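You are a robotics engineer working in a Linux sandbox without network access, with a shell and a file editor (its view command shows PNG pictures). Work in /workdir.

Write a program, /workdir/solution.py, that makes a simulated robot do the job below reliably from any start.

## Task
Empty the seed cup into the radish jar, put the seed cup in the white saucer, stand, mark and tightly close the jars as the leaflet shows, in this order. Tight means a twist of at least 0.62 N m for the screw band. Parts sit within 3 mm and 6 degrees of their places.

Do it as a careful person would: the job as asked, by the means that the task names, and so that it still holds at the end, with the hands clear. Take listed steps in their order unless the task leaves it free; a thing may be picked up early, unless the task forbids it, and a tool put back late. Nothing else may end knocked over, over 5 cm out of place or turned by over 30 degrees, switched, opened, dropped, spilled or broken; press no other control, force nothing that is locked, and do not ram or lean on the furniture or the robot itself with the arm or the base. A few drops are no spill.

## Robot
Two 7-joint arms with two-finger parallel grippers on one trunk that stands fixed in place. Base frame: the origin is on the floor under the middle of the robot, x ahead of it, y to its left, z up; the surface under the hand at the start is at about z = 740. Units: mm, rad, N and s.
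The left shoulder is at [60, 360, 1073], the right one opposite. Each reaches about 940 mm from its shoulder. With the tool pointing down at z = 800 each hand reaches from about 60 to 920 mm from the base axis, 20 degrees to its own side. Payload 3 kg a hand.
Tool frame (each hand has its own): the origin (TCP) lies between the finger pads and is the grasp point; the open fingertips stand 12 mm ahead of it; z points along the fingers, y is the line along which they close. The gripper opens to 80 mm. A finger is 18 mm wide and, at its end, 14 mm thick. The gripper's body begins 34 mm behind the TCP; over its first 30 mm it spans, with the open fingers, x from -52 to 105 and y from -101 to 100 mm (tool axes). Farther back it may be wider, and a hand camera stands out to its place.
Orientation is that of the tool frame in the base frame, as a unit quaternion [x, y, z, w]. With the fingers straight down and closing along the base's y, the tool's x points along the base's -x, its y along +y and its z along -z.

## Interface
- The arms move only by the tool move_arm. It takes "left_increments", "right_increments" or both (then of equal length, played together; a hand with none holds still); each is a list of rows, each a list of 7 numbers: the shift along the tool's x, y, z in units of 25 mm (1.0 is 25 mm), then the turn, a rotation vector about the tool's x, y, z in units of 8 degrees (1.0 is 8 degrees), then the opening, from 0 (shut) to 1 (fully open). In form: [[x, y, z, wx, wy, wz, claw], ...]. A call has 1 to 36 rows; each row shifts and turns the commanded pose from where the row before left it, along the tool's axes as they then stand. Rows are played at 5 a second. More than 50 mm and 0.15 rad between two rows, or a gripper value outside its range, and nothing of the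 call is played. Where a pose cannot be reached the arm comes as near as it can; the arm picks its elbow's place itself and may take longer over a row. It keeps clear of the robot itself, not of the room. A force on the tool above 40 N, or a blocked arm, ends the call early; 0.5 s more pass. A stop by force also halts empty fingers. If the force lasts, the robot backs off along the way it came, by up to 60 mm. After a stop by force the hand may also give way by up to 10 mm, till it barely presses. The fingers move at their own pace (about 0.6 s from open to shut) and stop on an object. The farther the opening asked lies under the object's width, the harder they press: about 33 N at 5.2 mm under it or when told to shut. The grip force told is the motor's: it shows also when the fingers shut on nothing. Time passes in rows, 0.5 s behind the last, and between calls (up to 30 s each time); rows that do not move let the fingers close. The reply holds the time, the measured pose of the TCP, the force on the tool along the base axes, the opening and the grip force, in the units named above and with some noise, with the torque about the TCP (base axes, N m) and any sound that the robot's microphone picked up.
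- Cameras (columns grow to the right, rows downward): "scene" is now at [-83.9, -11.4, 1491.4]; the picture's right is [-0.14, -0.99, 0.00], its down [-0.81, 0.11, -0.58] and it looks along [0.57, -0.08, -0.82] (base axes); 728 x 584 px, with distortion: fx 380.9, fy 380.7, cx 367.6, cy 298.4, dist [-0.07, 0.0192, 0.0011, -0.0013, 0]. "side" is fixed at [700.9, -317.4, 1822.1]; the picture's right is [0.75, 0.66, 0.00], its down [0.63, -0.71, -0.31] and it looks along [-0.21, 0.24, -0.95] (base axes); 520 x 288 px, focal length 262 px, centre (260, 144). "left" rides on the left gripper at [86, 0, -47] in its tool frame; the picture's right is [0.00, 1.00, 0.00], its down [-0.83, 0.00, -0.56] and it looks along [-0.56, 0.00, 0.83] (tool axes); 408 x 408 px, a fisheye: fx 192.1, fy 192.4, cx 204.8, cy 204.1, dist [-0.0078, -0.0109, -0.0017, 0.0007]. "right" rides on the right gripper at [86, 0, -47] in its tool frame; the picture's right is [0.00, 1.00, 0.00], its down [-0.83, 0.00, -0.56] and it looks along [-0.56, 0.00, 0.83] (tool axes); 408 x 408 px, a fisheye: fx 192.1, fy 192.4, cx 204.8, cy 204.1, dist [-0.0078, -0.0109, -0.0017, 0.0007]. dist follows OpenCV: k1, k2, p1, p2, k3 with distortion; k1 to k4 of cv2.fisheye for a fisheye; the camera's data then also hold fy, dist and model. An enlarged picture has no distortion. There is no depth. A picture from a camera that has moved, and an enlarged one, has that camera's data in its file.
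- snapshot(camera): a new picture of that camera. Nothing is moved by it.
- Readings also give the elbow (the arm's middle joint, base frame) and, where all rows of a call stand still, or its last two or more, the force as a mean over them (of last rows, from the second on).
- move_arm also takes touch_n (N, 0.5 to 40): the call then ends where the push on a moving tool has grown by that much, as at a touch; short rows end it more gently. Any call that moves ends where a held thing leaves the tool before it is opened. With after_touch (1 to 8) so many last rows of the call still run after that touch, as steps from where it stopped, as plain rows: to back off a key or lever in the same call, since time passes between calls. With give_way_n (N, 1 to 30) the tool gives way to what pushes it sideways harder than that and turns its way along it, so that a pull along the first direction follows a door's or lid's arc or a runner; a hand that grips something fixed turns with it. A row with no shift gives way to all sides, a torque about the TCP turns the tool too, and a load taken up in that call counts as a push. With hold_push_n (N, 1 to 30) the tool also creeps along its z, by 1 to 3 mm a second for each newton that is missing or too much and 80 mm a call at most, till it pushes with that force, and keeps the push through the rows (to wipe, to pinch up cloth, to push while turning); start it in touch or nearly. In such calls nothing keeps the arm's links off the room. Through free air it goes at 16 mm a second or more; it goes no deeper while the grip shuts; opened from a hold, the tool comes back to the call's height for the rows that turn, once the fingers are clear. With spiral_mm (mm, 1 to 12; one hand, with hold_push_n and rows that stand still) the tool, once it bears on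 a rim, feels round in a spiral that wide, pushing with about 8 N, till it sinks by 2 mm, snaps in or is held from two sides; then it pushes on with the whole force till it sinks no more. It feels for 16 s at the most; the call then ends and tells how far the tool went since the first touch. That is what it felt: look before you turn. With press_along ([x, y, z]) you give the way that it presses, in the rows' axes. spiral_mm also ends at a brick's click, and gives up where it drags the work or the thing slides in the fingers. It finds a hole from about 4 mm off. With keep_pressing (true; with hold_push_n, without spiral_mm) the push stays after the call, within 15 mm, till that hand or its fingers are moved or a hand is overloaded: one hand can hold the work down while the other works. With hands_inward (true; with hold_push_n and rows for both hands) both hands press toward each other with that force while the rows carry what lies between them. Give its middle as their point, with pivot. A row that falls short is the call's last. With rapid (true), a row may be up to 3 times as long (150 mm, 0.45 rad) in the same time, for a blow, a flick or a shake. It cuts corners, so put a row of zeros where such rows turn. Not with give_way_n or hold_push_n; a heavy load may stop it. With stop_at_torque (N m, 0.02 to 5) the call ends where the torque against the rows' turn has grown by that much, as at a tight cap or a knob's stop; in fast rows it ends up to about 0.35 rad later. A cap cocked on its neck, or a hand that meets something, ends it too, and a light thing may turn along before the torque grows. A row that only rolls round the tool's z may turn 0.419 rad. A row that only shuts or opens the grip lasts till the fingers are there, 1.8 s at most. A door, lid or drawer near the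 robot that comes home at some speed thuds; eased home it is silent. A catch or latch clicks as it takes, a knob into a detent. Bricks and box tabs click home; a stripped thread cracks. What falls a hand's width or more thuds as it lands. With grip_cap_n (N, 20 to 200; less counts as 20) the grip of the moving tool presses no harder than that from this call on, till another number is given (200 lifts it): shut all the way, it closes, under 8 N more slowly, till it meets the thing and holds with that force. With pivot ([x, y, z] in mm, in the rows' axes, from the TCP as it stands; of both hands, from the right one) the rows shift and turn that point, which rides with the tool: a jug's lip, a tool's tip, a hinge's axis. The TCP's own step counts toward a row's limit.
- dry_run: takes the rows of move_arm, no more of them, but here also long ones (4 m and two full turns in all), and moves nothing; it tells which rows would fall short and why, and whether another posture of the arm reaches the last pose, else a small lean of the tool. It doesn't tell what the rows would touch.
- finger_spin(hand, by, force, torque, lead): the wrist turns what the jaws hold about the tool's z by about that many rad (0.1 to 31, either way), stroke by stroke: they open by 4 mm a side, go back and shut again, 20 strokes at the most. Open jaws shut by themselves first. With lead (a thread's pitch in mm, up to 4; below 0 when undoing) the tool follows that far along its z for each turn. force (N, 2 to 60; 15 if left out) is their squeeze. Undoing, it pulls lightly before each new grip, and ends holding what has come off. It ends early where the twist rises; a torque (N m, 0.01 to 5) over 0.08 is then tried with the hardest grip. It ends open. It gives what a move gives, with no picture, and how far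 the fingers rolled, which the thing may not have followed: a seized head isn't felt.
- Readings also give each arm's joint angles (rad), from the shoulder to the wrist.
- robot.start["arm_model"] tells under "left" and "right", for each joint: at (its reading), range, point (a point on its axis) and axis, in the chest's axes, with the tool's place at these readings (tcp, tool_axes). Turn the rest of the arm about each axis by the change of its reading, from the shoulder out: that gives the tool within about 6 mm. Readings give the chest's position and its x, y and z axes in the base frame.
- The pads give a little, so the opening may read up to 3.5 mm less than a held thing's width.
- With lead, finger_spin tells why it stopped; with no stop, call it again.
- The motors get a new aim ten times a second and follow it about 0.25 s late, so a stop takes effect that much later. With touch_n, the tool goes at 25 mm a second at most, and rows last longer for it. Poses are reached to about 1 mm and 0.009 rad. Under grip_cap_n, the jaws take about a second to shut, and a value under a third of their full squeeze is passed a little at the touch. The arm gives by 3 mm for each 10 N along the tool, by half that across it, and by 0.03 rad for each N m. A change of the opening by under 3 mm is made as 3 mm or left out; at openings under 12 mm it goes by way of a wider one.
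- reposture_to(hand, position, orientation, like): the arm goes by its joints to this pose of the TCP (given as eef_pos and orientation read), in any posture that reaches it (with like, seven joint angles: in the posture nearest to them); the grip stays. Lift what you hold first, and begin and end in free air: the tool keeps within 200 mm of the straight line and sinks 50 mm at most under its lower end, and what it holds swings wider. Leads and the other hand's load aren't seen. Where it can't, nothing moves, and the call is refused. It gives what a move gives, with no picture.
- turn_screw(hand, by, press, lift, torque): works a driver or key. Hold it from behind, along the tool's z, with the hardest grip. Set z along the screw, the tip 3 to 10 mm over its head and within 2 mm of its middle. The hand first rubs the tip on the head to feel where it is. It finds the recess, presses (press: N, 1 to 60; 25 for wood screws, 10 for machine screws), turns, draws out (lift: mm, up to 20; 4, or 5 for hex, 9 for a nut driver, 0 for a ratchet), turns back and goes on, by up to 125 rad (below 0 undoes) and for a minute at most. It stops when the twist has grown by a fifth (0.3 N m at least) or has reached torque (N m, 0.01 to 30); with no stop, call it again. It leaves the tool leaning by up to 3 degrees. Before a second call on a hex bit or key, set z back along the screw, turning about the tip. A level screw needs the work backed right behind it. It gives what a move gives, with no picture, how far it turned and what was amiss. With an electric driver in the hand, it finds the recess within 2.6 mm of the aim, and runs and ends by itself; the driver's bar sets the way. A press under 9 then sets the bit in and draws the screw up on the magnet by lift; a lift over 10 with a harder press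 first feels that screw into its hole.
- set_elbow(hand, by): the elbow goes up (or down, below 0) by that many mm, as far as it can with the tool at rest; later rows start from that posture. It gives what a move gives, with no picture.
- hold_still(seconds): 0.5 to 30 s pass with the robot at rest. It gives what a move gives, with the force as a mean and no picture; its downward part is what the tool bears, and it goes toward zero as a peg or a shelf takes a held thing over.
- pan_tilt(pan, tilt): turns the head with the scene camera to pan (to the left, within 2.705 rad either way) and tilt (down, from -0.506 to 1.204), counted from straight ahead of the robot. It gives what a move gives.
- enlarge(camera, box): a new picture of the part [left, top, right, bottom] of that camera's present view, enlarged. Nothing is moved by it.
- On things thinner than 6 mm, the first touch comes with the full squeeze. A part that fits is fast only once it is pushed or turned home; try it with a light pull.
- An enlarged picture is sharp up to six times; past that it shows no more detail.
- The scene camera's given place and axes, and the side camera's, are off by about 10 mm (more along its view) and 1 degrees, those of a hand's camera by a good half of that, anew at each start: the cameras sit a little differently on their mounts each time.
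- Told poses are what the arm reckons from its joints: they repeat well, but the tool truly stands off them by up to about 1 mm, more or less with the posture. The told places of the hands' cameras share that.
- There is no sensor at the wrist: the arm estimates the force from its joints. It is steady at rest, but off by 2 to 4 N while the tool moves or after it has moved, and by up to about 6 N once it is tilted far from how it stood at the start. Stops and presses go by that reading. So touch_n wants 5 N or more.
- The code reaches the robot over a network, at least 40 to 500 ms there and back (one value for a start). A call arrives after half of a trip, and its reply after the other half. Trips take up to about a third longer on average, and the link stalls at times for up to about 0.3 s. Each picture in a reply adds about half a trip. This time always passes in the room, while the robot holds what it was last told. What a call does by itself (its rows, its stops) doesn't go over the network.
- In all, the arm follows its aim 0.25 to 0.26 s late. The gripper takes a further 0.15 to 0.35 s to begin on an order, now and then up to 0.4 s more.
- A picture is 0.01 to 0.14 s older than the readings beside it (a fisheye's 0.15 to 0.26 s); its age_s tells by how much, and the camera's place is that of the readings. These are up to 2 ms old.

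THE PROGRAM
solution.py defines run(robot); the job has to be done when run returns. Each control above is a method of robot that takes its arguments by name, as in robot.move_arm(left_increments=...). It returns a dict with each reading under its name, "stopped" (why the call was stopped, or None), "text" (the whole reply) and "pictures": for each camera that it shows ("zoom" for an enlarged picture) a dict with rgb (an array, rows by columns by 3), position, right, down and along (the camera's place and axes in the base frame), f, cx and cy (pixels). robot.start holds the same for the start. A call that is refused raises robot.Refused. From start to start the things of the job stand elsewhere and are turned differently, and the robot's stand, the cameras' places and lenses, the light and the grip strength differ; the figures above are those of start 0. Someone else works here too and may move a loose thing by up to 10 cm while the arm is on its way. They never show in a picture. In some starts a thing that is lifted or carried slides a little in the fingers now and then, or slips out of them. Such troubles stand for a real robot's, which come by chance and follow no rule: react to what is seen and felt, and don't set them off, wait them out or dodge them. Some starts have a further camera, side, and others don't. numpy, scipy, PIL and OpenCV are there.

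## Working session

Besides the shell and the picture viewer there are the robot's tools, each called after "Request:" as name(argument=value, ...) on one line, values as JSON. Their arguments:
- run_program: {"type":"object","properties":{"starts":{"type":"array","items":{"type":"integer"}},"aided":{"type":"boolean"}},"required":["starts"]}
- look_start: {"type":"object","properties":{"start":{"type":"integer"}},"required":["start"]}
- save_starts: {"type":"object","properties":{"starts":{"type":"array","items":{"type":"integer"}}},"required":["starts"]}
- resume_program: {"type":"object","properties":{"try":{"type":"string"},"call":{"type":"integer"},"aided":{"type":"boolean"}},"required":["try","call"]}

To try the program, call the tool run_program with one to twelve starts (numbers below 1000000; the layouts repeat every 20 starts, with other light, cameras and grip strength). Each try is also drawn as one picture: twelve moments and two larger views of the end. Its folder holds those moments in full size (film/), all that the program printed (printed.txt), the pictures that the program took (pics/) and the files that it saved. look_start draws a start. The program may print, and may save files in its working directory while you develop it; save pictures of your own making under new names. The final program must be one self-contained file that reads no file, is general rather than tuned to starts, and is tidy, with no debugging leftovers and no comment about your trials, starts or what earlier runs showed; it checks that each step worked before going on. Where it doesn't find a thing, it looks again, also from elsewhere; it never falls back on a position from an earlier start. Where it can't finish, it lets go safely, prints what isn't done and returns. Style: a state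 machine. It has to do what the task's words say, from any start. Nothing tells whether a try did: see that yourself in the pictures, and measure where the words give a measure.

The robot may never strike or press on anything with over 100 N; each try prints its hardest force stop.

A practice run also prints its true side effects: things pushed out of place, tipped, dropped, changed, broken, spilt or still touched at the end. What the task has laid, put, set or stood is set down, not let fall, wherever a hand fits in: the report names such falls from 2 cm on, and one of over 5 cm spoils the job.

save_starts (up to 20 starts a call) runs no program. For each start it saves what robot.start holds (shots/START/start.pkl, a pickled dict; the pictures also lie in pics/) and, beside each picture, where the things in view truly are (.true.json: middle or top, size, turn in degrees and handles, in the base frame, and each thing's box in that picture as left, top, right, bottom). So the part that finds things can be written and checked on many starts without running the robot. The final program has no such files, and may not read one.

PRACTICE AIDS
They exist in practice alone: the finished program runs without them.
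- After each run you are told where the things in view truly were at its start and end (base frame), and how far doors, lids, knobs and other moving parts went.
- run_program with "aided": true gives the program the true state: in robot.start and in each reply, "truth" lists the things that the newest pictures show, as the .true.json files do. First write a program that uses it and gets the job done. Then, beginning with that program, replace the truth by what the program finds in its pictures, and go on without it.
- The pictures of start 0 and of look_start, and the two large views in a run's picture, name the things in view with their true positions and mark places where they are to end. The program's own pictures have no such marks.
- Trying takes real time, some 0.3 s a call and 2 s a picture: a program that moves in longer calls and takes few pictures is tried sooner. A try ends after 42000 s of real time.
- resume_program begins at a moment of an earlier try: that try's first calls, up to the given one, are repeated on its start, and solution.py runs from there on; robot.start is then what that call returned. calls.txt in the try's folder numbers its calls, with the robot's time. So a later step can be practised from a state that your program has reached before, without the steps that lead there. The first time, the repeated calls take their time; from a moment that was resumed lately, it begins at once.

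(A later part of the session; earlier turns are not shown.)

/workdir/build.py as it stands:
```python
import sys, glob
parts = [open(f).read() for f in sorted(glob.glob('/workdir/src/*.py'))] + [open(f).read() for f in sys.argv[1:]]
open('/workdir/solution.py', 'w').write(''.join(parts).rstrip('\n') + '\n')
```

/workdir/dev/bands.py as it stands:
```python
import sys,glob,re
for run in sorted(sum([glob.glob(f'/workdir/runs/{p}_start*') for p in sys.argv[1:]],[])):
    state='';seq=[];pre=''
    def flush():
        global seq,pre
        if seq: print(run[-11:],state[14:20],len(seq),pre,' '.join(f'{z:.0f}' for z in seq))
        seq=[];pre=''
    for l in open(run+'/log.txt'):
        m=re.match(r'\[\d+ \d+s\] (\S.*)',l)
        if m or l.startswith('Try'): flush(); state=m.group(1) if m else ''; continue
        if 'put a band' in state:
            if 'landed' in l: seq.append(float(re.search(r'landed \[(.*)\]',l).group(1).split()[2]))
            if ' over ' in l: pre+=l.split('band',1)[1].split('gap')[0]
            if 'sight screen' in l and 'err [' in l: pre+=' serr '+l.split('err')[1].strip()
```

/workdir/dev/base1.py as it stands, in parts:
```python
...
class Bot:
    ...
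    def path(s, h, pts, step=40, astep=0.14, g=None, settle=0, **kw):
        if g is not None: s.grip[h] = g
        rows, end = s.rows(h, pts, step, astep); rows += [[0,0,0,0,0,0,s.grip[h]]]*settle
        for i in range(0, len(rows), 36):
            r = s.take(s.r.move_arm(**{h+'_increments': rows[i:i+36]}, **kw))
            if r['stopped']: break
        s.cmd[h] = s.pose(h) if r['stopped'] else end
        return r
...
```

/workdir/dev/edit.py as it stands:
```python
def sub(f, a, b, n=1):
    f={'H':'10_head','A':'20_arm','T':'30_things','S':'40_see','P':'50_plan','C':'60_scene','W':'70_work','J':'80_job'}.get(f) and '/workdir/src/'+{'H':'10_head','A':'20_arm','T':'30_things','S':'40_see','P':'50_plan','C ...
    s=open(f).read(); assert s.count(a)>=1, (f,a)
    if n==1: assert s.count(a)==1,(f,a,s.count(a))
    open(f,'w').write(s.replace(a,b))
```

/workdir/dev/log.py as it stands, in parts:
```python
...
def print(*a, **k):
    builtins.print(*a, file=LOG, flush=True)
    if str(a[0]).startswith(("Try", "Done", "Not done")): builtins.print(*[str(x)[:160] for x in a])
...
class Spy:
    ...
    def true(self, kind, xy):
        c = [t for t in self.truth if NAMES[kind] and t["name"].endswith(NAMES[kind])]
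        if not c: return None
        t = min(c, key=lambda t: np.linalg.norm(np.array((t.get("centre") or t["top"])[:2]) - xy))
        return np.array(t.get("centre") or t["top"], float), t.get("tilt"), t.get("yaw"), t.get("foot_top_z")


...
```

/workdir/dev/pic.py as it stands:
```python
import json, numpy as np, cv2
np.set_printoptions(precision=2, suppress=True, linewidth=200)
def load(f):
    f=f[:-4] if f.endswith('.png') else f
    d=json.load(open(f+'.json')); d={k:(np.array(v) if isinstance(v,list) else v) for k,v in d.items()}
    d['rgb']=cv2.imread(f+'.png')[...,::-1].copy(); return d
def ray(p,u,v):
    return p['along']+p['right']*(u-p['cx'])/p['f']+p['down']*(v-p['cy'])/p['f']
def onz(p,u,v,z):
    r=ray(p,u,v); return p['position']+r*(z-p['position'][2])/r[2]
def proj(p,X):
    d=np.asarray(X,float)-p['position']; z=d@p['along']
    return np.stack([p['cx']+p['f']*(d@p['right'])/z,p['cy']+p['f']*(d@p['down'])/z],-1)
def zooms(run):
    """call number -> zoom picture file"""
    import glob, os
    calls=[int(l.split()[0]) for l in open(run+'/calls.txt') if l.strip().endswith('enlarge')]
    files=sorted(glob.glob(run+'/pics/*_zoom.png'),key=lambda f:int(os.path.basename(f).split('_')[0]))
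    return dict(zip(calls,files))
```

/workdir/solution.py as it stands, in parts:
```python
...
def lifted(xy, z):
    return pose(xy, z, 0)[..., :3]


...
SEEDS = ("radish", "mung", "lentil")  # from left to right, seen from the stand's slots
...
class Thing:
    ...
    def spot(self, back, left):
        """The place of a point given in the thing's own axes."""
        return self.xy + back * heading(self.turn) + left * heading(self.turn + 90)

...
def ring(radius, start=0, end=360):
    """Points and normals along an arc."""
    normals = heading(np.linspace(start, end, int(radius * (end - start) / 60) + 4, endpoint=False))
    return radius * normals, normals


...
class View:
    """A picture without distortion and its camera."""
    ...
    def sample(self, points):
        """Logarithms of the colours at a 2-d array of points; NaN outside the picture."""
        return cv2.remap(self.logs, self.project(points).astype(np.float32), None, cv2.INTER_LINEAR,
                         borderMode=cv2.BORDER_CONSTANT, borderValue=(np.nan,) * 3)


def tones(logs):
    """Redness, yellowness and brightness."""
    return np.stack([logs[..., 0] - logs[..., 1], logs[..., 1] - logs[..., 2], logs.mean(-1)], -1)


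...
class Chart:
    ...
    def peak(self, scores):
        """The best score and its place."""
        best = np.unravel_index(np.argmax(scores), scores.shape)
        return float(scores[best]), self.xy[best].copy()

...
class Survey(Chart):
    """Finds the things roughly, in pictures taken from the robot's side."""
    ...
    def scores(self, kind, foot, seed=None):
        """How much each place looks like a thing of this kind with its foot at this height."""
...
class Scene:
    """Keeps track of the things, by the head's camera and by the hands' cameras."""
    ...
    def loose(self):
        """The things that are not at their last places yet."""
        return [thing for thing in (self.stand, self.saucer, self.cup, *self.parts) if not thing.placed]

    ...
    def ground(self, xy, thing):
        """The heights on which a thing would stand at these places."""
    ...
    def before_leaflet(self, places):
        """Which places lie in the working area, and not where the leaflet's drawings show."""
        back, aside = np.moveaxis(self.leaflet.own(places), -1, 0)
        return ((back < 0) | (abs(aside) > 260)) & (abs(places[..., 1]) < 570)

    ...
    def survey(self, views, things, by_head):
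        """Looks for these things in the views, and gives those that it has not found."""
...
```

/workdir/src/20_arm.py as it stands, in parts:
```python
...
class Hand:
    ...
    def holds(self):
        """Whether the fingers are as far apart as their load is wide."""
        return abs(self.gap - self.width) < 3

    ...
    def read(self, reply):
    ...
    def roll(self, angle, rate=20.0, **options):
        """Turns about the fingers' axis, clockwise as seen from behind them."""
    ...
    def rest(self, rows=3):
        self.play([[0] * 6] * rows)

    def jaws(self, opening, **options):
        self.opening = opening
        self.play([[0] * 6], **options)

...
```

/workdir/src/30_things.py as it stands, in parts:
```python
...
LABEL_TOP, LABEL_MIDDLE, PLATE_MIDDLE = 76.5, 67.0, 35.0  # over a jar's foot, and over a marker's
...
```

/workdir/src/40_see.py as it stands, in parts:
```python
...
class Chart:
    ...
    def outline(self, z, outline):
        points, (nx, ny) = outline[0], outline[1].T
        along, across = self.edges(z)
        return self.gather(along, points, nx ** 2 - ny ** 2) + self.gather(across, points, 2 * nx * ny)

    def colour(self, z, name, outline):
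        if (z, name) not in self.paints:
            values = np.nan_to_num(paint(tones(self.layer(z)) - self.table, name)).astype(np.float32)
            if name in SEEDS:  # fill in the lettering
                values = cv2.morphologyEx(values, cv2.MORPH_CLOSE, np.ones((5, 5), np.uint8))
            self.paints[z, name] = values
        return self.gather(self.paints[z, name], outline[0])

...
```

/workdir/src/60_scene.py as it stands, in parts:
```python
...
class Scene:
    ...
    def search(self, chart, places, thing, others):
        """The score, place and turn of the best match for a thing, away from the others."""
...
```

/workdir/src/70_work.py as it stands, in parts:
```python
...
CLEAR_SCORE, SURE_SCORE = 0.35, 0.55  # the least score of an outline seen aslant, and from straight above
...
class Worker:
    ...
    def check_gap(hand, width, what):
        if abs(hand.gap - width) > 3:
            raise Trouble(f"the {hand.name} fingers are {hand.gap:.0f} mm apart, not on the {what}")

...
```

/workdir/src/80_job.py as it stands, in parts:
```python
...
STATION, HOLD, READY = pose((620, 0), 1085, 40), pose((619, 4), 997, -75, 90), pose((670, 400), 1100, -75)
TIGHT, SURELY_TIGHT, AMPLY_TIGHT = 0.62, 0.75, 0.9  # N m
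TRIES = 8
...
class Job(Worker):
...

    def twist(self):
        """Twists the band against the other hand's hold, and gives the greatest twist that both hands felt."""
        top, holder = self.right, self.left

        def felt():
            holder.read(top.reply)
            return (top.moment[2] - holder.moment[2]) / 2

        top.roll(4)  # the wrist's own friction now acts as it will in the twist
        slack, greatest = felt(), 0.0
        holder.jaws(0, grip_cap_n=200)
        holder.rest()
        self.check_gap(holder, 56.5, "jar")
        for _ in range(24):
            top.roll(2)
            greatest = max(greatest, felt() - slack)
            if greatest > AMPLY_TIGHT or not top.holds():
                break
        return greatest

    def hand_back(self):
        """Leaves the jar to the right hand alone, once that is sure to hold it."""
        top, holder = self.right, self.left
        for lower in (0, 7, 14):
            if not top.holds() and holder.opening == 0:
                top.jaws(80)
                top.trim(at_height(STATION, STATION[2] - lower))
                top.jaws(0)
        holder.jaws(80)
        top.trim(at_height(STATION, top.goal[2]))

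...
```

```bash
cd /workdir; cat > dev/t10.py <<'E'
import sys, glob, pickle; sys.path.insert(0,'/workdir/dev'); sys.path.insert(0,'/workdir')
from solution import *
from pic import load, zooms
LAY = pickle.load(open('/workdir/dev/lay.pkl','rb'))
def firsts():
    for run in sorted(glob.glob('/workdir/runs/*_start*')):
        if run[-12:-9] in ('045','046','047') or run.split('/')[-1][:3] in ('045','046','047'): continue
        z=zooms(run); ks=sorted(z)
        if len(ks)>2 and ks[1]==ks[0]+1 and ks[0]<9: yield run, int(run.split('start')[-1]), [View(load(z[k])) for k in ks[:2]]
if __name__=='__main__':
  for run,n,views in firsts():
    L=LAY[n%20]; ch=Survey(views); sc=Scene(None); sc.survey(views, sc.fixtures+sc.loose(), True)
    out=[]
    for seed in SEEDS:
        j=sc.jars[seed]; feet=sc.ground(ch.xy,j); s=sum(ch.scores('jar',f,seed)*(feet==f) for f in np.unique(feet))*sc.before_leaflet(ch.xy)*(ch.xy[...,1]>-150)
        near=ch.near(np.array(L['jars'][seed]),35); t,xy=ch.peak(s*near); g,gxy=ch.peak(s*~ch.near(xy,45)); out.append(f'{t:.2f}/{g:.2f}')
    pts=np.array([lifted(xy+ring(29,110,250)[0],sc.ground(xy,j)+z) for z in (55,62,69)]); tn=tones(np.where(np.isnan(views[0].sample(pts)),views[1].sample(pts),views[0].sample(pts))).reshape(-1,3)-ch.table
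    tn=tn[np.argsort(tn[:,0]+tn[:,1])]; lab=np.median(tn[len(tn)//2:],0)
    st=sc.stand; pts=lifted(np.array([[st.spot(b,l) for l in range(-120,121,6)] for b in (-50,-30,50)]),774); w=np.nanmedian(tones(np.where(np.isnan(views[0].sample(pts)),views[1].sample(pts),views[0].sample(pts))).reshape(-1,3)-ch.table,0)
    print(n,*out,'label',lab,'wood',w,'table',ch.table)
E
python3 dev/t10.py
```

```text
Traceback (most recent call last):
  File "/workdir/dev/t10.py", line 11, in <module>
    for run,n,views in firsts():
                       ~~~~~~^^
  File "/workdir/dev/t10.py", line 9, in firsts
    if len(ks)>2 and ks[1]==ks[0]+1 and ks[0]<9: yield run, int(run.split('start')[-1]), [View(load(z[k])) for k in ks[:2]]
                                                                                               ~~~~^^^^^^
  File "/workdir/dev/pic.py", line 5, in load
    d=json.load(open(f+'.json')); d={k:(np.array(v) if isinstance(v,list) else v) for k,v in d.items()}
                ~~~~^^^^^^^^^^^
FileNotFoundError: [Errno 2] No such file or directory: '/workdir/runs/002_start0/pics/001_zoom.json'
```

```bash
cd /workdir; sed -i "s/        if run\[-12:-9\].*/        if run.split('\/')[-1][:3] in ('045','046','047') or run.split('\/')[-1][:3] < '044': continue/" dev/t10.py; python3 dev/t10.py; python3 -c "
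import json; d=json.load(open('shots/200/pics/000_scene.true.json')); print(type(d)); print([t for t in (d if isinstance(d,list) else d['things']) if 'lentil jar' in t['name'] or 'stand' in t['name']])"
```

```text
82 1.26/0.78 1.29/0.41 1.81/0.71 label [ 0.66  0.79 -0.66] wood [0.33 0.25 0.09] table [-0.05  0.06  4.74]
91 1.78/0.85 1.79/0.38 1.79/0.75 label [ 0.66  0.86 -0.59] wood [0.38 0.29 0.06] table [-0.01  0.09  4.48]
97 1.89/0.69 1.59/0.45 1.92/1.01 label [ 0.69  0.88 -0.65] wood [0.39 0.32 0.12] table [-0.05  0.05  4.45]
100 1.47/0.88 1.41/0.43 1.48/1.17 label [ 0.56  0.66 -0.79] wood [0.39 0.31 0.1 ] table [-0.    0.08  4.48]
101 1.44/0.79 1.73/0.35 1.33/0.67 label [ 0.58  0.58 -0.53] wood [0.37 0.29 0.07] table [-0.04  0.06  4.64]
103 1.52/0.93 1.68/0.32 1.56/0.49 label [ 0.63  0.76 -0.55] wood [0.35 0.26 0.07] table [-0.03  0.08  4.42]
104 1.38/0.86 1.56/0.48 1.51/0.50 label [ 0.61  0.86 -0.82] wood [0.37 0.27 0.07] table [0.   0.08 4.46]
105 1.61/0.74 1.84/0.45 1.98/0.69 label [ 0.69  1.02 -0.68] wood [0.36 0.26 0.05] table [-0.01  0.12  4.45]
106 1.52/0.77 1.52/0.42 1.38/0.53 label [ 0.66  0.78 -0.64] wood [0.39 0.31 0.06] table [-0.05  0.11  4.43]
107 1.83/0.92 1.85/0.44 1.78/0.39 label [ 0.62  0.7  -0.48] wood [0.37 0.3  0.04] table [0.02 0.07 4.61]
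108 1.33/0.79 1.51/0.49 0.94/0.92 label [ 0.51  0.49 -0.45] wood [0.37 0.34 0.1 ] table [-0.    0.13  4.74]
109 1.68/0.90 1.30/0.44 1.16/0.80 label [ 0.65  0.68 -0.61] wood [0.39 0.31 0.05] table [-0.02  0.09  4.37]
110 1.40/0.82 1.56/0.44 1.75/0.85 label [ 0.67  0.86 -0.61] wood [0.39 0.31 0.05] table [-0.02  0.08  4.51]
111 1.44/0.87 1.67/0.37 1.65/0.56 label [ 0.64  0.81 -0.48] wood [0.39 0.3  0.07] table [-0.08  0.04  4.47]
112 1.29/0.91 1.67/0.70 1.19/0.80 label [ 0.61  0.75 -0.56] wood [0.37 0.28 0.09] table [0.01 0.12 4.45]
113 1.63/0.91 1.54/0.30 1.78/0.70 label [ 0.65  0.78 -0.61] wood [0.4  0.32 0.05] table [-0.09  0.04  4.8 ]
114 1.34/0.84 1.37/0.45 1.20/0.45 label [ 0.56  0.73 -0.71] wood [0.36 0.27 0.09] table [-0.01  0.07  4.65]
115 1.65/0.87 1.52/0.43 1.55/0.35 label [ 0.64  0.79 -0.5 ] wood [0.36 0.26 0.07] table [-0.17 -0.01  4.4 ]
<class 'dict'>
[{'name': 'wooden jar stand', 'centre': [697.0, -4.0, 757.0], 'size': [264.0, 112.0, 34.0], 'yaw': -82.0, 'tilt': 0, 'foot_top_z': [740.0, 774.0], 'box': [281, 313, 387, 366]}, {'name': 'lentil jar', 'centre': [560.0, 80.0, 792.0], 'size': [58.0, 58.0, 105.0], 'yaw': 84.0, 'tilt': 0, 'foot_top_z': [740.0, 845.0], 'box': [285, 349, 313, 395]}]
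```

Request:
save_starts(starts=[220,221,222,223,224,225,226,227,228,229,230,231,232,233,234,235,236,237,238,239])

```text
shots/220: start.pkl, pics/000_scene.true.json, pics/000_right.true.json, pics/000_left.true.json, pics/000_side.true.json
shots/221: start.pkl, pics/000_scene.true.json, pics/000_right.true.json, pics/000_left.true.json, pics/000_side.true.json
shots/222: start.pkl, pics/000_scene.true.json, pics/000_right.true.json, pics/000_left.true.json, pics/000_side.true.json
shots/223: start.pkl, pics/000_scene.true.json, pics/000_right.true.json, pics/000_left.true.json, pics/000_side.true.json
shots/224: start.pkl, pics/000_scene.true.json, pics/000_right.true.json, pics/000_left.true.json, pics/000_side.true.json
shots/225: start.pkl, pics/000_scene.true.json, pics/000_right.true.json, pics/000_left.true.json, pics/000_side.true.json
shots/226: start.pkl, pics/000_scene.true.json, pics/000_right.true.json, pics/000_left.true.json, pics/000_side.true.json
shots/227: start.pkl, pics/000_scene.true.json, pics/000_right.true.json, pics/000_left.true.json, pics/000_side.true.json
shots/228: start.pkl, pics/000_scene.true.json, pics/000_right.true.json, pics/000_left.true.json, pics/000_side.true.json
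shots/229: start.pkl, pics/000_scene.true.json, pics/000_right.true.json, pics/000_left.true.json, pics/000_side.true.json
shots/230: start.pkl, pics/000_scene.true.json, pics/000_right.true.json, pics/000_left.true.json, pics/000_side.true.json
shots/231: start.pkl, pics/000_scene.true.json, pics/000_right.true.json, pics/000_left.true.json, pics/000_side.true.json
shots/232: start.pkl, pics/000_scene.true.json, pics/000_right.true.json, pics/000_left.true.json, pics/000_side.true.json
shots/233: start.pkl, pics/000_scene.true.json, pics/000_right.true.json, pics/000_left.true.json, pics/000_side.true.json
shots/234: start.pkl, pics/000_scene.true.json, pics/000_right.true.json, pics/000_left.true.json, pics/000_side.true.json
shots/235: start.pkl, pics/000_scene.true.json, pics/000_right.true.json, pics/000_left.true.json, pics/000_side.true.json
shots/236: start.pkl, pics/000_scene.true.json, pics/000_right.true.json, pics/000_left.true.json, pics/000_side.true.json
shots/237: start.pkl, pics/000_scene.true.json, pics/000_right.true.json, pics/000_left.true.json, pics/000_side.true.json
shots/238: start.pkl, pics/000_scene.true.json, pics/000_right.true.json, pics/000_left.true.json, pics/000_side.true.json
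shots/239: start.pkl, pics/000_scene.true.json, pics/000_right.true.json, pics/000_left.true.json, pics/000_side.true.json
```

```bash
cd /workdir; cat > dev/t11.py <<'E'
import sys, glob, pickle, json, os; sys.path.insert(0,'/workdir/dev'); sys.path.insert(0,'/workdir')
from t10 import *
def undist(p):
    K=np.array([[p['f'],0,p['cx']],[0,p.get('fy',p['f']),p['cy']],[0,0,1]]); K2=np.array([[2*p['f'],0,2*p['cx']],[0,2*p['f'],2*p['cy']],[0,0,1]])
    h,w=p['rgb'].shape[:2]; m=cv2.initUndistortRectifyMap(K,np.array(p['dist'],float),None,K2,(2*w,2*h),cv2.CV_32FC1)
    return {**p,'rgb':cv2.remap(p['rgb'],*m,cv2.INTER_CUBIC),'f':2*p['f'],'cx':2*p['cx'],'cy':2*p['cy']}
def data():
    yield from firsts()
    for d in sorted(glob.glob('/workdir/shots/*'),key=lambda d:int(d.split('/')[-1])):
        yield d,int(d.split('/')[-1]),[View(undist(pickle.load(open(d+'/start.pkl','rb'))['pictures']['scene']))]
if __name__=='__main__':
  out=[]
  for run,n,views in data():
    L=LAY[n%20]; ch=Survey(views); sc=Scene(None); sc.survey(views, sc.fixtures+[sc.stand], True); front=ring(29,110,250)
    for seed in SEEDS:
        j=sc.jars[seed]; feet=sc.ground(ch.xy,j); F=np.unique(feet)
        def by(f): return sum(f(foot)*(feet==foot) for foot in F).astype(np.float16)
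        feats=dict(base=by(lambda f:ch.scores('jar',f,seed)),wood=by(lambda f:sum(ch.colour(f+z,'wood',front) for z in (30,44,85,92))/4), woodhi=by(lambda f:sum(ch.colour(f+z,'wood',front) for z in (85,92))/2),
                   edges=by(lambda f:sum(ch.outline(f+z,ring(29,120,240)) for z in (57.5,76.5))/2),mouth=by(lambda f:ch.outline(f+105,ring(23))),foot=by(lambda f:ch.outline(f+2,ring(28,110,250))))
        ok=sc.before_leaflet(ch.xy)*(ch.xy[...,1]>-150)
        out.append(dict(n=n,run='runs' in run,seed=seed,feats={k:v[:,230:] for k,v in feats.items()},ok=ok[:,230:],near=ch.near(np.array(L['jars'][seed]),35)[:,230:]))
  pickle.dump((ch.xy[:,230:],out),open('/tmp/jf.pkl','wb'))
E
time python3 dev/t11.py; cat > dev/t12.py <<'E'
import pickle, numpy as np
xy,D=pickle.load(open('/tmp/jf.pkl','rb'))
def ev(**w):
    res={}
    for d in D:
        s=(d['feats']['base'].astype('f')+sum(v*d['feats'][k].astype('f') for k,v in w.items()))*d['ok']
        k=np.unravel_index(np.argmax(s*d['near']),s.shape); g=(s*(np.linalg.norm(xy-xy[k],axis=-1)>45)).max()
        res.setdefault((d['run'],d['seed']),[]).append((s[k]-g,s[k],g,d['n']))
    print(w)
    for k,v in res.items():
        v=np.array(sorted(v)); print('  ',k,'margin',v[:4,0].round(2),v[:4,3].astype(int),'true',np.sort(v[:,1])[:3].round(2),'ghost',np.sort(v[:,2])[-3:].round(2))
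if __name__=='__main__':
    ev(); ev(wood=-0.7); ev(wood=-0.7,mouth=0.7); ev(wood=-0.7,mouth=0.7,edges=0.5,foot=0.5)
E
python3 dev/t12.py
```

```text
Still running in the background as job /tmp/bash_jobs.1000/506b514543dd (pid 5129).
```

```bash
cd /workdir; J=/tmp/bash_jobs.1000/506b514543dd; cat $J/rc $J/stdout $J/stderr 2>&1 | tail -40; ps aux | grep t1[12] | head -3
```

```text
0
{}
   (True, 'radish') margin [0.38 0.48 0.49 0.52] [112  82 114 104] true [1.26 1.29 1.33] ghost [0.91 0.92 0.93]
   (True, 'mung') margin [0.86 0.88 0.92 0.97] [109  82 114 112] true [1.29 1.3  1.37] ghost [0.48 0.49 0.7 ]
   (True, 'lentil') margin [0.02 0.31 0.36 0.39] [108 100 109 112] true [0.94 1.16 1.19] ghost [0.92 1.01 1.17]
   (False, 'radish') margin [-0.67 -0.65 -0.6  -0.59] [236   2  16 211] true [0.18 0.19 0.21] ghost [0.88 0.91 0.94]
   (False, 'mung') margin [-0.65 -0.19 -0.07 -0.02] [235   2 225 214] true [0.16 0.31 0.33] ghost [0.6  0.96 1.03]
   (False, 'lentil') margin [-0.57 -0.56 -0.51 -0.5 ] [220   8 213 236] true [0.28 0.29 0.31] ghost [0.96 1.01 1.11]
{'wood': -0.7}
   (True, 'radish') margin [0.37 0.46 0.47 0.56] [114  82 108 105] true [0.98 1.12 1.14] ghost [0.79 0.84 0.87]
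   (True, 'mung') margin [0.94 0.99 1.01 1.11] [109  82 100 114] true [1.24 1.28 1.31] ghost [0.33 0.34 0.39]
   (True, 'lentil') margin [0.48 0.67 0.71 0.78] [108 109 114 100] true [0.94 0.95 1.01] ghost [0.46 0.54 0.65]
   (False, 'radish') margin [-0.7  -0.69 -0.66 -0.64] [214 228   2 234] true [0. 0. 0.] ghost [0.78 0.81 0.86]
   (False, 'mung') margin [-0.6  -0.15 -0.01  0.01] [235   2 225  10] true [0.07 0.14 0.29] ghost [0.42 0.67 0.76]
   (False, 'lentil') margin [-0.35 -0.32 -0.22 -0.17] [213  18   2  10] true [0.07 0.11 0.15] ghost [0.51 0.51 0.56]
{'wood': -0.7, 'mouth': 0.7}
   (True, 'radish') margin [0.44 0.55 0.57 0.58] [114 112  82 100] true [1.27 1.35 1.36] ghost [0.95 0.97 0.97]
   (True, 'mung') margin [0.55 0.67 0.75 0.81] [109 100  82  97] true [1.34 1.36 1.37] ghost [0.79 0.82 0.84]
   (True, 'lentil') margin [0.35 0.63 0.65 0.67] [109 114 115 108] true [1.17 1.22 1.35] ghost [0.74 0.78 0.82]
   (False, 'radish') margin [-0.7  -0.63 -0.62 -0.6 ] [  2 228 214 236] true [-0.    0.02  0.07] ghost [0.89 0.94 0.99]
   (False, 'mung') margin [-0.66 -0.43 -0.31 -0.27] [235   2  10 214] true [0.26 0.37 0.41] ghost [0.91 1.01 1.07]
   (False, 'lentil') margin [-0.58 -0.47 -0.42 -0.41] [  2  10 213 236] true [0.12 0.2  0.22] ghost [0.91 0.91 1.01]
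{'wood': -0.7, 'mouth': 0.7, 'edges': 0.5, 'foot': 0.5}
   (True, 'radish') margin [0.71 0.74 0.75 0.76] [112  82 100 108] true [2.   2.01 2.02] ghost [1.36 1.41 1.42]
   (True, 'mung') margin [0.7  0.77 0.87 0.9 ] [100 109 108 106] true [1.97 2.03 2.07] ghost [1.33 1.36 1.42]
   (True, 'lentil') margin [0.71 0.77 0.83 0.83] [109 114 110 108] true [1.88 1.98 1.99] ghost [1.3  1.33 1.41]
   (False, 'radish') margin [-0.54 -0.44 -0.4  -0.29] [236 235 231  16] true [0.29 0.54 0.64] ghost [1.27 1.35 1.35]
   (False, 'mung') margin [-1.23 -0.06 -0.05 -0.03] [235 225  18   2] true [0.39 0.68 0.75] ghost [1.35 1.43 1.62]
   (False, 'lentil') margin [-0.46 -0.32 -0.29 -0.25] [ 18  10 236   2] true [0.43 0.55 0.59] ghost [1.28 1.31 1.43]

real	11m41.343s
user	11m44.250s
sys	0m2.960s
```

```bash
cd /workdir; cat > /tmp/w.py <<'E'
import pickle, numpy as np, itertools
xy,D=pickle.load(open('/tmp/jf.pkl','rb'))
K=['base','wood','woodhi','edges','mouth','foot']
P=[]
for d in D:
    F=np.stack([d['feats'][k].astype('f') for k in K],-1); s=F@np.array([1,-.7,0,.5,.7,.5],'f')*d['ok']
    k=np.unravel_index(np.argmax(s*d['near']),s.shape); dist=np.linalg.norm(xy-xy[k],axis=-1)
    far=(dist>45)&(d['ok']>0)&((F[...,0]>0.3)|(s>0.7))
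    if d['run'] or s[k]>1.3: P.append((F[dist<6],F[far],d['run'],d['n'],d['seed']))
print(len(P),len(D))
res=[]
for w in itertools.product([1],[0,-.5,-1],[0,-.5],[0,.5,1],[0,.5,1],[0,.5,1]):
    w=np.array(w,'f'); t=np.array([(a@w).max() for a,b,*_ in P]); g=np.array([(b@w).max() if len(b) else 0 for a,b,*_ in P]); run=np.array([p[2] for p in P])
    m=(t-g)/np.median(t); res.append((np.sort(m[run])[:3].mean()+np.sort(m[~run])[:8].mean(),w,np.sort(m[run])[:2],np.sort(m[~run])[:4],np.sort(t[run])[:2],np.sort(g[run])[-2:]))
np.set_printoptions(precision=2,suppress=True,linewidth=200)
for r in sorted(res,key=lambda r:-r[0])[:10]+[res[0]]: print(round(r[0],2),*r[1:])
E
timeout 500 python3 /tmp/w.py
```

```text
156 234
0.69 [ 1.  -0.5  0.   0.5  0.   0. ] [0.49 0.54] [0.05 0.14 0.14 0.15] [1.27 1.27] [0.85 0.87]
0.68 [ 1.  -0.5 -0.5  0.5  0.   0. ] [0.51 0.51] [0.11 0.12 0.15 0.19] [1.21 1.26] [0.85 0.86]
0.67 [ 1.  -1.   0.   0.5  0.   0. ] [0.5  0.54] [0.1  0.11 0.11 0.13] [1.13 1.18] [0.85 0.86]
0.65 [ 1.   0.  -0.5  0.   0.5  0.5] [0.51 0.54] [0.03 0.09 0.1  0.1 ] [1.6  1.61] [1.12 1.17]
0.63 [ 1.   0.  -0.5  0.5  0.   0. ] [0.42 0.53] [-0.09  0.07  0.16  0.17] [1.27 1.34] [0.91 0.98]
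0.61 [ 1.  -0.5  0.   0.   0.5  0.5] [0.45 0.49] [0.06 0.07 0.07 0.13] [1.56 1.57] [1.17 1.18]
0.6 [ 1.  -0.5  0.   0.5  0.   0.5] [0.41 0.46] [0.11 0.12 0.15 0.16] [1.64 1.66] [1.05 1.06]
0.59 [ 1.   0.  -0.5  0.5  0.   0.5] [0.39 0.47] [0.05 0.13 0.15 0.16] [1.64 1.74] [1.07 1.07]
0.58 [ 1.  -0.5 -0.5  0.   0.5  0.5] [0.45 0.47] [0.06 0.09 0.09 0.11] [1.38 1.47] [1.05 1.17]
0.58 [ 1.  -0.5  0.   0.   0.   0.5] [0.45 0.48] [-0.    0.06  0.09  0.11] [1.33 1.38] [1.02 1.08]
-0.09 [1. 0. 0. 0. 0. 0.] [0.02 0.3 ] [-0.54 -0.37 -0.35 -0.31] [0.94 1.12] [1.01 1.17]
```

```bash
cd /workdir/dev && python3 - <<'E'
from edit import sub
sub('S','''        mouth = self.outline(top, ring(23 if kind == "jar" else 28))
        return 2 * label - sum(self.colour(foot + z, seed, front) for z in (44, 79)) / 2 + mouth / 2''','''        beside = sum(self.colour(foot + z, seed, front) for z in (44, 79)) / 2
        wood = sum(self.colour(foot + z, "wood", front) for z in (30, 44, 85, 92)) / 4
        edges = sum(self.outline(foot + z, ring(29, 120, 240)) for z in (57.5, LABEL_TOP)) / 2
        mouth = self.outline(top, ring(23 if kind == "jar" else 28))
        return 2 * label - beside + (edges + mouth - wood) / 2''')
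sub('C','"jar": 0.7, "closed jar": 0.7,','"jar": 0.9, "closed jar": 0.9,')
sub('C','''        return *chart.peak(scores * allowed), 0.0''','''        likely = 0.3 * thing.measured * (np.linalg.norm(places - thing.xy, axis=-1) < 14)
        return *chart.peak((scores + likely) * allowed), 0.0''')
sub('J','''                for thing in (jar, cup):
                    if not thing.measured:''','''                for thing in (*self.scene.jars.values(), cup):
                    if not thing.measured:''')
E
cd /workdir; for r in runs/049_*; do echo ${r: -3} $(awk '/put the seed cup in/{f=1} /set up the right/{f=0} f' $r/log.txt | grep -E "landed|sight saucer h 21" | sed -E 's/.*landed/L/; s/.*moved (\[[^]]*\]).*/S\1/'); done; grep -n -B8 -A6 "in the way" runs/049_start106/log.txt | cut -c1-160; grep -n -B5 -A8 "not on the stand" runs/049_start111/log.txt | cut -c1-160; python3 dev/bands.py 049 | awk '{printf "%s:%s ", substr($1,9), $4}'; grep -h "took" runs/049*/log.txt | awk '{printf "%s ", $5}'
```

```text
104 S[-0.1 0. ] L [0.2 0.6 0. ] S[-1.8 0.1]
105 S[-0. -0.1] L [-0.3 -0.6 0.4] S[1.9 0.5]
106 L [-0.2 0.6 0. ] S[0. 1.]
107 L [-0.7 -0.4 0.4] S[-0.2 1.3]
108 L [-0.5 0.3 0.3] S[-0.1 -0.7]
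109 L [-0.8 -0.3 -0.7] S[0.3 0.8]
110 L [-0.3 -0.3 0.4] S[0.7 0.3]
111 S[ 0.1 -0.2] L [-0.3 -0.8 0.8] S[ 0.8 -0.3]
112 S[-0. -0.1] L [-0. -1.2 0.1] S[-0.5 1.2]
113 L [ 0.1 -0.1 0.4] S[ 0.1 -1. ]
114 L [-0.8 0.5 0. ] S[-0.1 -0.3]
115 L [-0.8 -0.9 0.5] S[1.5 2.8] S[1.5 2.8] L [-0. 0.4 0.2] S[ 0.6 -0.3]
23-[115 271s]   sight label h 94 aside 85 score 0.73 [578.8 262. ] moved [-0.4 -0.2] dz 0.1 err None tilt None
24-[122 284s]   sight well h 265 aside 1 score 0.87 [646.6  70.7] moved [0.3 0.4] dz 0.3 err None tilt None
25-[128 301s]    landed [ 0.  -0.2  0.2] 
26-[133 307s]   sight jar h 195 aside 1 score 0.91 [646.6  70.3] moved [ 0.  -0.3] dz 1.5 err None tilt None
27-[133 307s] stand the mung jar
28-[136 312s]   sight jar h 194 aside 2 score 0.83 [722.6 318.6] moved [-6.8 -1.6] dz -8.7 err None tilt None
29-[139 315s]   sight jar h 194 aside 2 score 0.89 [722.  318.6] moved [-0.6 -0. ] dz 2.2 err None tilt None
30-[145 323s]   sight label h 94 aside 85 score 0.37 [719.6 319.1] moved [-2.4  0.5] dz -3.6 err None tilt None
31:Trying to stand the mung jar: something is in the way of the fingers at the mung jar
32-[151 333s] stand the mung jar
33-[154 344s]   sight jar h 194 aside 1 score 0.90 [688.3 369.6] moved [-2.3 -2.5] dz -1.7 err None tilt None
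34-[160 352s]   sight label h 94 aside 85 score 0.79 [688.2 370.1] moved [-0.1  0.4] dz -0.1 err None tilt None
35-[167 366s]   sight well h 265 aside 1 score 0.89 [669.  -12.3] moved [0.  0.4] dz -0.4 err None tilt None
36-[173 383s]    landed [ 0.1 -0.3 -0.4] 
37-[178 389s]   sight jar h 195 aside 1 score 0.91 [669.9 -12.7] moved [ 1.  -0.4] dz 1.6 err None tilt None
15-[66 157s]   sight cup h 195 aside 0 score 0.85 [528.4 389. ] moved [-0.8 -0. ] dz 0.6 err None tilt None
16-[67 157s]   sight saucer h 218 aside 1 score 0.87 [529.1 388.7] moved [ 0.8 -0.3] dz -0.4 err None tilt None
17-[67 157s] set up the right camera
18-[79 179s]   mount [-4.18, -1.82, -8.45, -0.05, 0.41, 0.26]
19-[79 179s] bring the stand within reach
20:Trying to bring the stand within reach: the left fingers are 0 mm apart, not on the stand
21-[102 236s] bring the stand within reach
22-[123 311s]    landed [0.7 0.1 0.9] 
23-[128 318s] stand the radish jar
24-[131 323s]   sight jar h 195 aside 1 score 0.90 [664.4 299.7] moved [-0.2 -0. ] dz -0.1 err None tilt None
25-[137 332s]   sight label h 106 aside 91 score 0.74 [664.1 300.1] moved [-0.3  0.4] dz -0.0 err None tilt None
26-[144 343s]   sight well h 277 aside 1 score 0.82 [654.1 102.2] moved [1.1 0.7] dz 0.2 err None tilt None
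27-[150 357s]    landed [ 0.1  0.2 18.9] 
28-[155 367s]    landed [-0.1 -0.2  1.1] 
104:14 104:2 104:3 105:3 105:7 105:4 106:10 106:4 106:3 107:4 107:5 107:10 109:7 109:3 109:2 110:3 110:7 110:1 111:5 111:3 111:2 112:7 112:3 112:1 113:1 113:5 113:3 114:13 114:1 114:1 115:3 115:3 115:1 took took took took took took took took took took took took took took took took took took took took took took took took took took took took took took took took took 
```

```bash
cd /workdir; cat > dev/scores.py <<'E'
import sys,glob,re,collections,numpy as np
S=collections.defaultdict(list)
for run in sorted(sum([glob.glob(f'/workdir/runs/{p}_start*') for p in sys.argv[1:]],[])):
    if run.endswith('108'): continue
    for l in open(run+'/log.txt'):
        m=re.search(r'sight (.*) h (\d+) aside (\d+) score (\S+) .* moved \[(.*?)\] dz (\S+)',l)
        if m: S[m[1],'above' if int(m[2])>170 else 'close'].append((float(m[4]),np.linalg.norm([float(x) for x in m[5].split()]),float(m[6])))
for k,v in sorted(S.items()):
    v=np.array(v); good=v[v[:,0]>0.3]
    print(k,len(v),'low',np.sort(v[:,0])[:9],'med',np.median(v[:,0]),'moved',np.sort(v[:,1])[-3:].round(1) if k[1]=='close' else '', 'dz',np.percentile(good[:,2],[0,3,97,100]).round(1))
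E
python3 dev/scores.py 049; grep -h "twist " runs/049*/log.txt | awk '{printf "%s ", $4}'
```

```text
('band', 'above') 68 low [0.11 0.76 0.76 0.77 0.78 0.78 0.79 0.8  0.8 ] med 0.85 moved  dz [-0.7 -0.6  0.8  1.2]
('band', 'close') 34 low [0.16 0.61 0.7  0.72 0.74 0.74 0.76 0.77 0.77] med 0.8 moved [1.9 2.1 5.8] dz [1.8 1.8 3.1 3.5]
('closed jar', 'above') 66 low [0.75 0.76 0.76 0.77 0.77 0.78 0.78 0.79 0.79] med 0.83 moved  dz [-0.8 -0.6  0.5  0.7]
('closed jar', 'close') 33 low [0.66 0.67 0.67 0.67 0.67 0.68 0.68 0.68 0.68] med 0.7 moved [1.7 1.7 1.9] dz [1.3 1.3 2.8 3.5]
('cup', 'above') 37 low [0.84 0.84 0.85 0.85 0.85 0.85 0.86 0.86 0.86] med 0.89 moved  dz [-1.8 -1.   1.1  1.1]
('cup', 'close') 24 low [0.79 0.79 0.8  0.8  0.81 0.81 0.82 0.82 0.82] med 0.835 moved [2.2 2.7 2.8] dz [-1.3 -1.2  0.6  0.7]
('jar', 'above') 124 low [0.23 0.79 0.79 0.8  0.81 0.82 0.82 0.82 0.83] med 0.89 moved  dz [-8.7 -3.2  5.   5.4]
('jar', 'close') 11 low [0.46 0.47 0.5  0.51 0.52 0.54 0.55 0.56 0.56] med 0.54 moved [1.2 1.3 1.8] dz [-10.7  -9.8  -2.7  -2.5]
('label', 'close') 40 low [-0.01  0.37  0.61  0.64  0.66  0.67  0.68  0.68  0.7 ] med 0.73 moved [1.8 2.5 8.3] dz [-3.6 -0.5  0.8  1.2]
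('marker', 'above') 166 low [0.05 0.05 0.06 0.06 0.06 0.06 0.07 0.07 0.07] med 0.52 moved  dz [-2.7 -1.8  1.7  1.7]
('saucer', 'above') 36 low [0.86 0.86 0.87 0.87 0.87 0.87 0.87 0.87 0.87] med 0.89 moved  dz [-0.5 -0.5  0.3  0.3]
('saucer', 'close') 12 low [0.48 0.63 0.64 0.64 0.65 0.65 0.66 0.66 0.66] med 0.655 moved [1.5 1.6 1.6] dz [-1.4 -1.4 -0.2  0. ]
('screen', 'above') 101 low [0.24 0.84 0.85 0.85 0.86 0.86 0.86 0.87 0.87] med 0.91 moved  dz [-1.1 -1.   1.3  1.6]
('screen', 'close') 34 low [0.07 0.72 0.76 0.76 0.76 0.77 0.77 0.77 0.77] med 0.82 moved [2.2 2.3 5. ] dz [0.7 0.8 2.1 2.2]
('slot', 'above') 33 low [0.66 0.66 0.66 0.66 0.67 0.67 0.67 0.67 0.67] med 0.68 moved  dz [-8.1 -7.9  6.6  7.5]
('well', 'above') 66 low [0.8  0.8  0.81 0.81 0.81 0.81 0.82 0.82 0.82] med 0.85 moved  dz [-17.9  -1.    3.5   3.7]
1.03 0.92 0.96 0.94 1.12 0.8 1.0 0.95 1.01 1.06 0.98 0.95 1.0 0.71 0.86 0.86 0.99 0.94 0.92 1.04 1.08 0.94 0.91 0.84 0.89 0.95 1.0 1.01 0.9 1.09 0.94 0.95 0.92 0.93 
```

```bash
cd /workdir/dev && python3 - <<'E'
from edit import sub
sub('W','if score > CLEAR_SCORE and np.linalg.norm(xy - thing.xy) < 4:','if score > SURE_SCORE and np.linalg.norm(xy - thing.xy) < 4:')
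E
cd /workdir; grep -h "twist " runs/049*/log.txt | sort -k4 -n | cut -c1-260 | awk 'NR<=8 || NR%7==0'
```

```text
[839 1308s]   twist 0.71 grip 25.9 25.7 1/2 4/6 5/7 4/6 3/4 3/4 2/2 1/2 2/4 6/8 7/6 7/8 6/8 6/7 5/6 6/7 4/6 4/5 2/5 2/5 5/5 9/8 6/8 8/7 6/7 gap 54.8 56.5 F [0.9 0.  0.8]
[766 1229s]   twist 0.8 grip 28.1 27.3 -0/-5 4/-1 2/-3 3/-4 4/-0 4/-1 8/0 6/0 6/3 6/0 6/1 5/3 5/1 4/0 4/-1 4/-2 2/-2 2/0 3/-2 4/1 4/2 6/2 8/2 6/0 6/-1 gap 54.8 56.4 F [ 0.3 -0.4  0.3]
[664 1123s]   twist 0.84 grip 27.3 25.9 0/1 4/5 3/4 2/3 4/5 5/6 4/6 6/8 7/8 7/9 7/9 5/7 5/7 5/7 5/6 4/5 2/4 3/5 4/6 7/10 7/10 8/10 6/7 6/7 5/7 gap 54.7 56.4 F [ 0.2 -0.1  0.3]
[870 1339s]   twist 0.86 grip 26.2 26.4 -1/0 5/6 4/5 4/4 2/3 4/3 2/2 2/2 4/5 6/8 7/7 9/8 6/6 6/6 4/4 4/4 5/4 4/5 3/4 2/3 5/6 8/9 7/7 7/7 6/6 gap 54.8 56.8 F [-0.6  0.2 -0.3]
[938 1431s]   twist 0.86 grip 26.2 26.5 -0/0 4/5 3/3 4/3 3/2 4/6 7/8 9/8 8/8 6/9 6/8 5/8 6/7 5/6 4/6 1/3 1/2 2/2 7/7 7/7 7/7 6/6 6/7 3/7 3/6 gap 54.8 56.5 F [-0.3  0.5 -0.1]
[732 1214s]   twist 0.89 grip 26.4 25.5 -0/1 5/5 5/6 5/7 5/6 4/6 4/4 3/3 3/3 7/7 10/9 8/8 8/9 7/7 6/7 6/7 5/7 4/6 5/5 3/3 4/2 6/5 8/9 9/9 9/9 gap 54.7 56.4 F [0.  0.8 0.4]
[617 1013s]   twist 0.9 grip 32.4 35.0 -0/4 4/11 6/12 5/12 5/10 3/9 3/10 5/9 8/11 8/14 gap 54.7 57.1 F [ 1.4 -0.3 -1.5]
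[595 1028s]   twist 0.91 grip 26.0 24.8 1/2 5/6 9/9 7/6 9/9 9/9 8/8 8/9 8/8 6/8 5/6 4/6 5/5 9/10 4/5 4/4 5/6 9/10 8/9 10/11 gap 54.6 56.4 F [ 2.2 -2.9  0.4]
[695 1226s]   twist 0.94 grip 35.7 35.3 0/-1 3/3 5/3 3/3 5/5 8/7 8/7 10/8 gap 54.6 57.0 F [-1.5  1.7 -1.3]
[846 1269s]   twist 0.96 grip 40.7 43.4 0/-0 4/6 6/8 5/7 4/7 2/4 2/4 5/6 8/9 8/11 gap 54.6 56.3 F [0.7 0.7 1.1]
[726 1363s]   twist 1.01 grip 38.9 41.7 1/-1 4/0 2/-2 4/-2 5/2 7/3 10/4 12/8 gap 54.6 57.0 F [ 0.1 -1.1 -0.8]
```

```bash
cd /workdir/dev && python3 - <<'E'
from edit import sub
s=open('/workdir/src/80_job.py').read()
a=s.index('    def twist(self):'); b=s.index('    def hand_back(self):')
new='''    def twist(self):
        """Twists the band against the other hand's hold, and gives the greatest twist felt over two steps."""
        top, holder = self.right, self.left

        def felt(step):
            top.roll(step)
            holder.read(top.reply)
            return (top.moment[2] - holder.moment[2]) / 2

        top.roll(3)  # the wrist's own friction now acts as it will in the twist
        slack, twists = np.mean([felt(0.5) for _ in range(5)]), [0.0]
        holder.jaws(0, grip_cap_n=200)
        holder.rest()
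        self.check_gap(holder, 56.5, "jar")
        while len(twists) < 25 and twists[-1] < AMPLY_TIGHT and top.holds():
            twists.append(felt(2) - slack)
        return np.convolve(twists, [0.5, 0.5]).max()

'''
open('/workdir/src/80_job.py','w').write(s[:a]+new+s[b:])
sub('J','TIGHT, SURELY_TIGHT, AMPLY_TIGHT = 0.62, 0.75, 0.9','TIGHT, SURELY_TIGHT, AMPLY_TIGHT = 0.62, 0.75, 0.95')
E
cd /workdir; grep -h "twist " runs/049*/log.txt | python3 -c "
import sys,re,numpy as np
out=[]
for l in sys.stdin:
    p=np.array([[float(x) for x in m] for m in re.findall(r'(-?\d+)/(-?\d+)',l)])/10; t=p.mean(1)-p[0].mean()
    out.append((round(np.convolve(t,[.5,.5]).max(),2),float(l.split()[5]),len(t)))
print(sorted((float(a),b,c) for a,b,c in out))"
```

```text
[(0.62, 25.9, 25), (0.68, 42.5, 3), (0.7, 28.1, 25), (0.77, 35.6, 14), (0.8, 25.9, 11), (0.8, 26.0, 20), (0.8, 31.4, 20), (0.82, 26.2, 25), (0.82, 26.2, 25), (0.82, 27.3, 25), (0.82, 31.4, 10), (0.82, 32.4, 10), (0.82, 35.8, 11), (0.82, 44.1, 6), (0.85, 26.4, 25), (0.85, 33.4, 11), (0.85, 35.1, 15), (0.85, 38.9, 8), (0.85, 39.5, 7), (0.85, 43.3, 6), (0.88, 30.3, 14), (0.88, 34.8, 9), (0.88, 35.7, 8), (0.88, 36.1, 4), (0.88, 36.7, 4), (0.88, 36.8, 6), (0.88, 42.5, 4), (0.9, 36.3, 5), (0.9, 40.7, 10), (0.92, 41.0, 15), (0.95, 24.7, 14), (0.98, 38.9, 12), (1.0, 26.9, 15), (1.0, 34.0, 15)]
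```

```bash
cd /workdir/dev && python3 - <<'E'
from edit import sub
sub('J','''        return np.convolve(twists, [0.5, 0.5]).max()''','''        return max(np.convolve(twists, [0.5, 0.5]).max(), max(twists) - TWIST_NOISE)''')
sub('J','''and gives the greatest twist felt over two steps."""''','''and gives the greatest twist that both hands felt."""''')
sub('J','TIGHT, SURELY_TIGHT, AMPLY_TIGHT = 0.62, 0.75, 0.95','TIGHT, SURELY_TIGHT, AMPLY_TIGHT, TWIST_NOISE = 0.62, 0.75, 0.95, 0.15')
E
cd /workdir; python3 build.py; timeout 300 python3 dev/fake.py "[8,5]" | cut -c1-200; python3 build.py dev/log.py
```

```text
8 813s 485 calls cpu 9 stand ([794.0, 59.0], 96.0) -> [685.  30.] 15 [] Done.
5 777s 472 calls cpu 12 stand ([556.0, -97.0], -90.0) -> [625. -45.] 0 [] Done.
```

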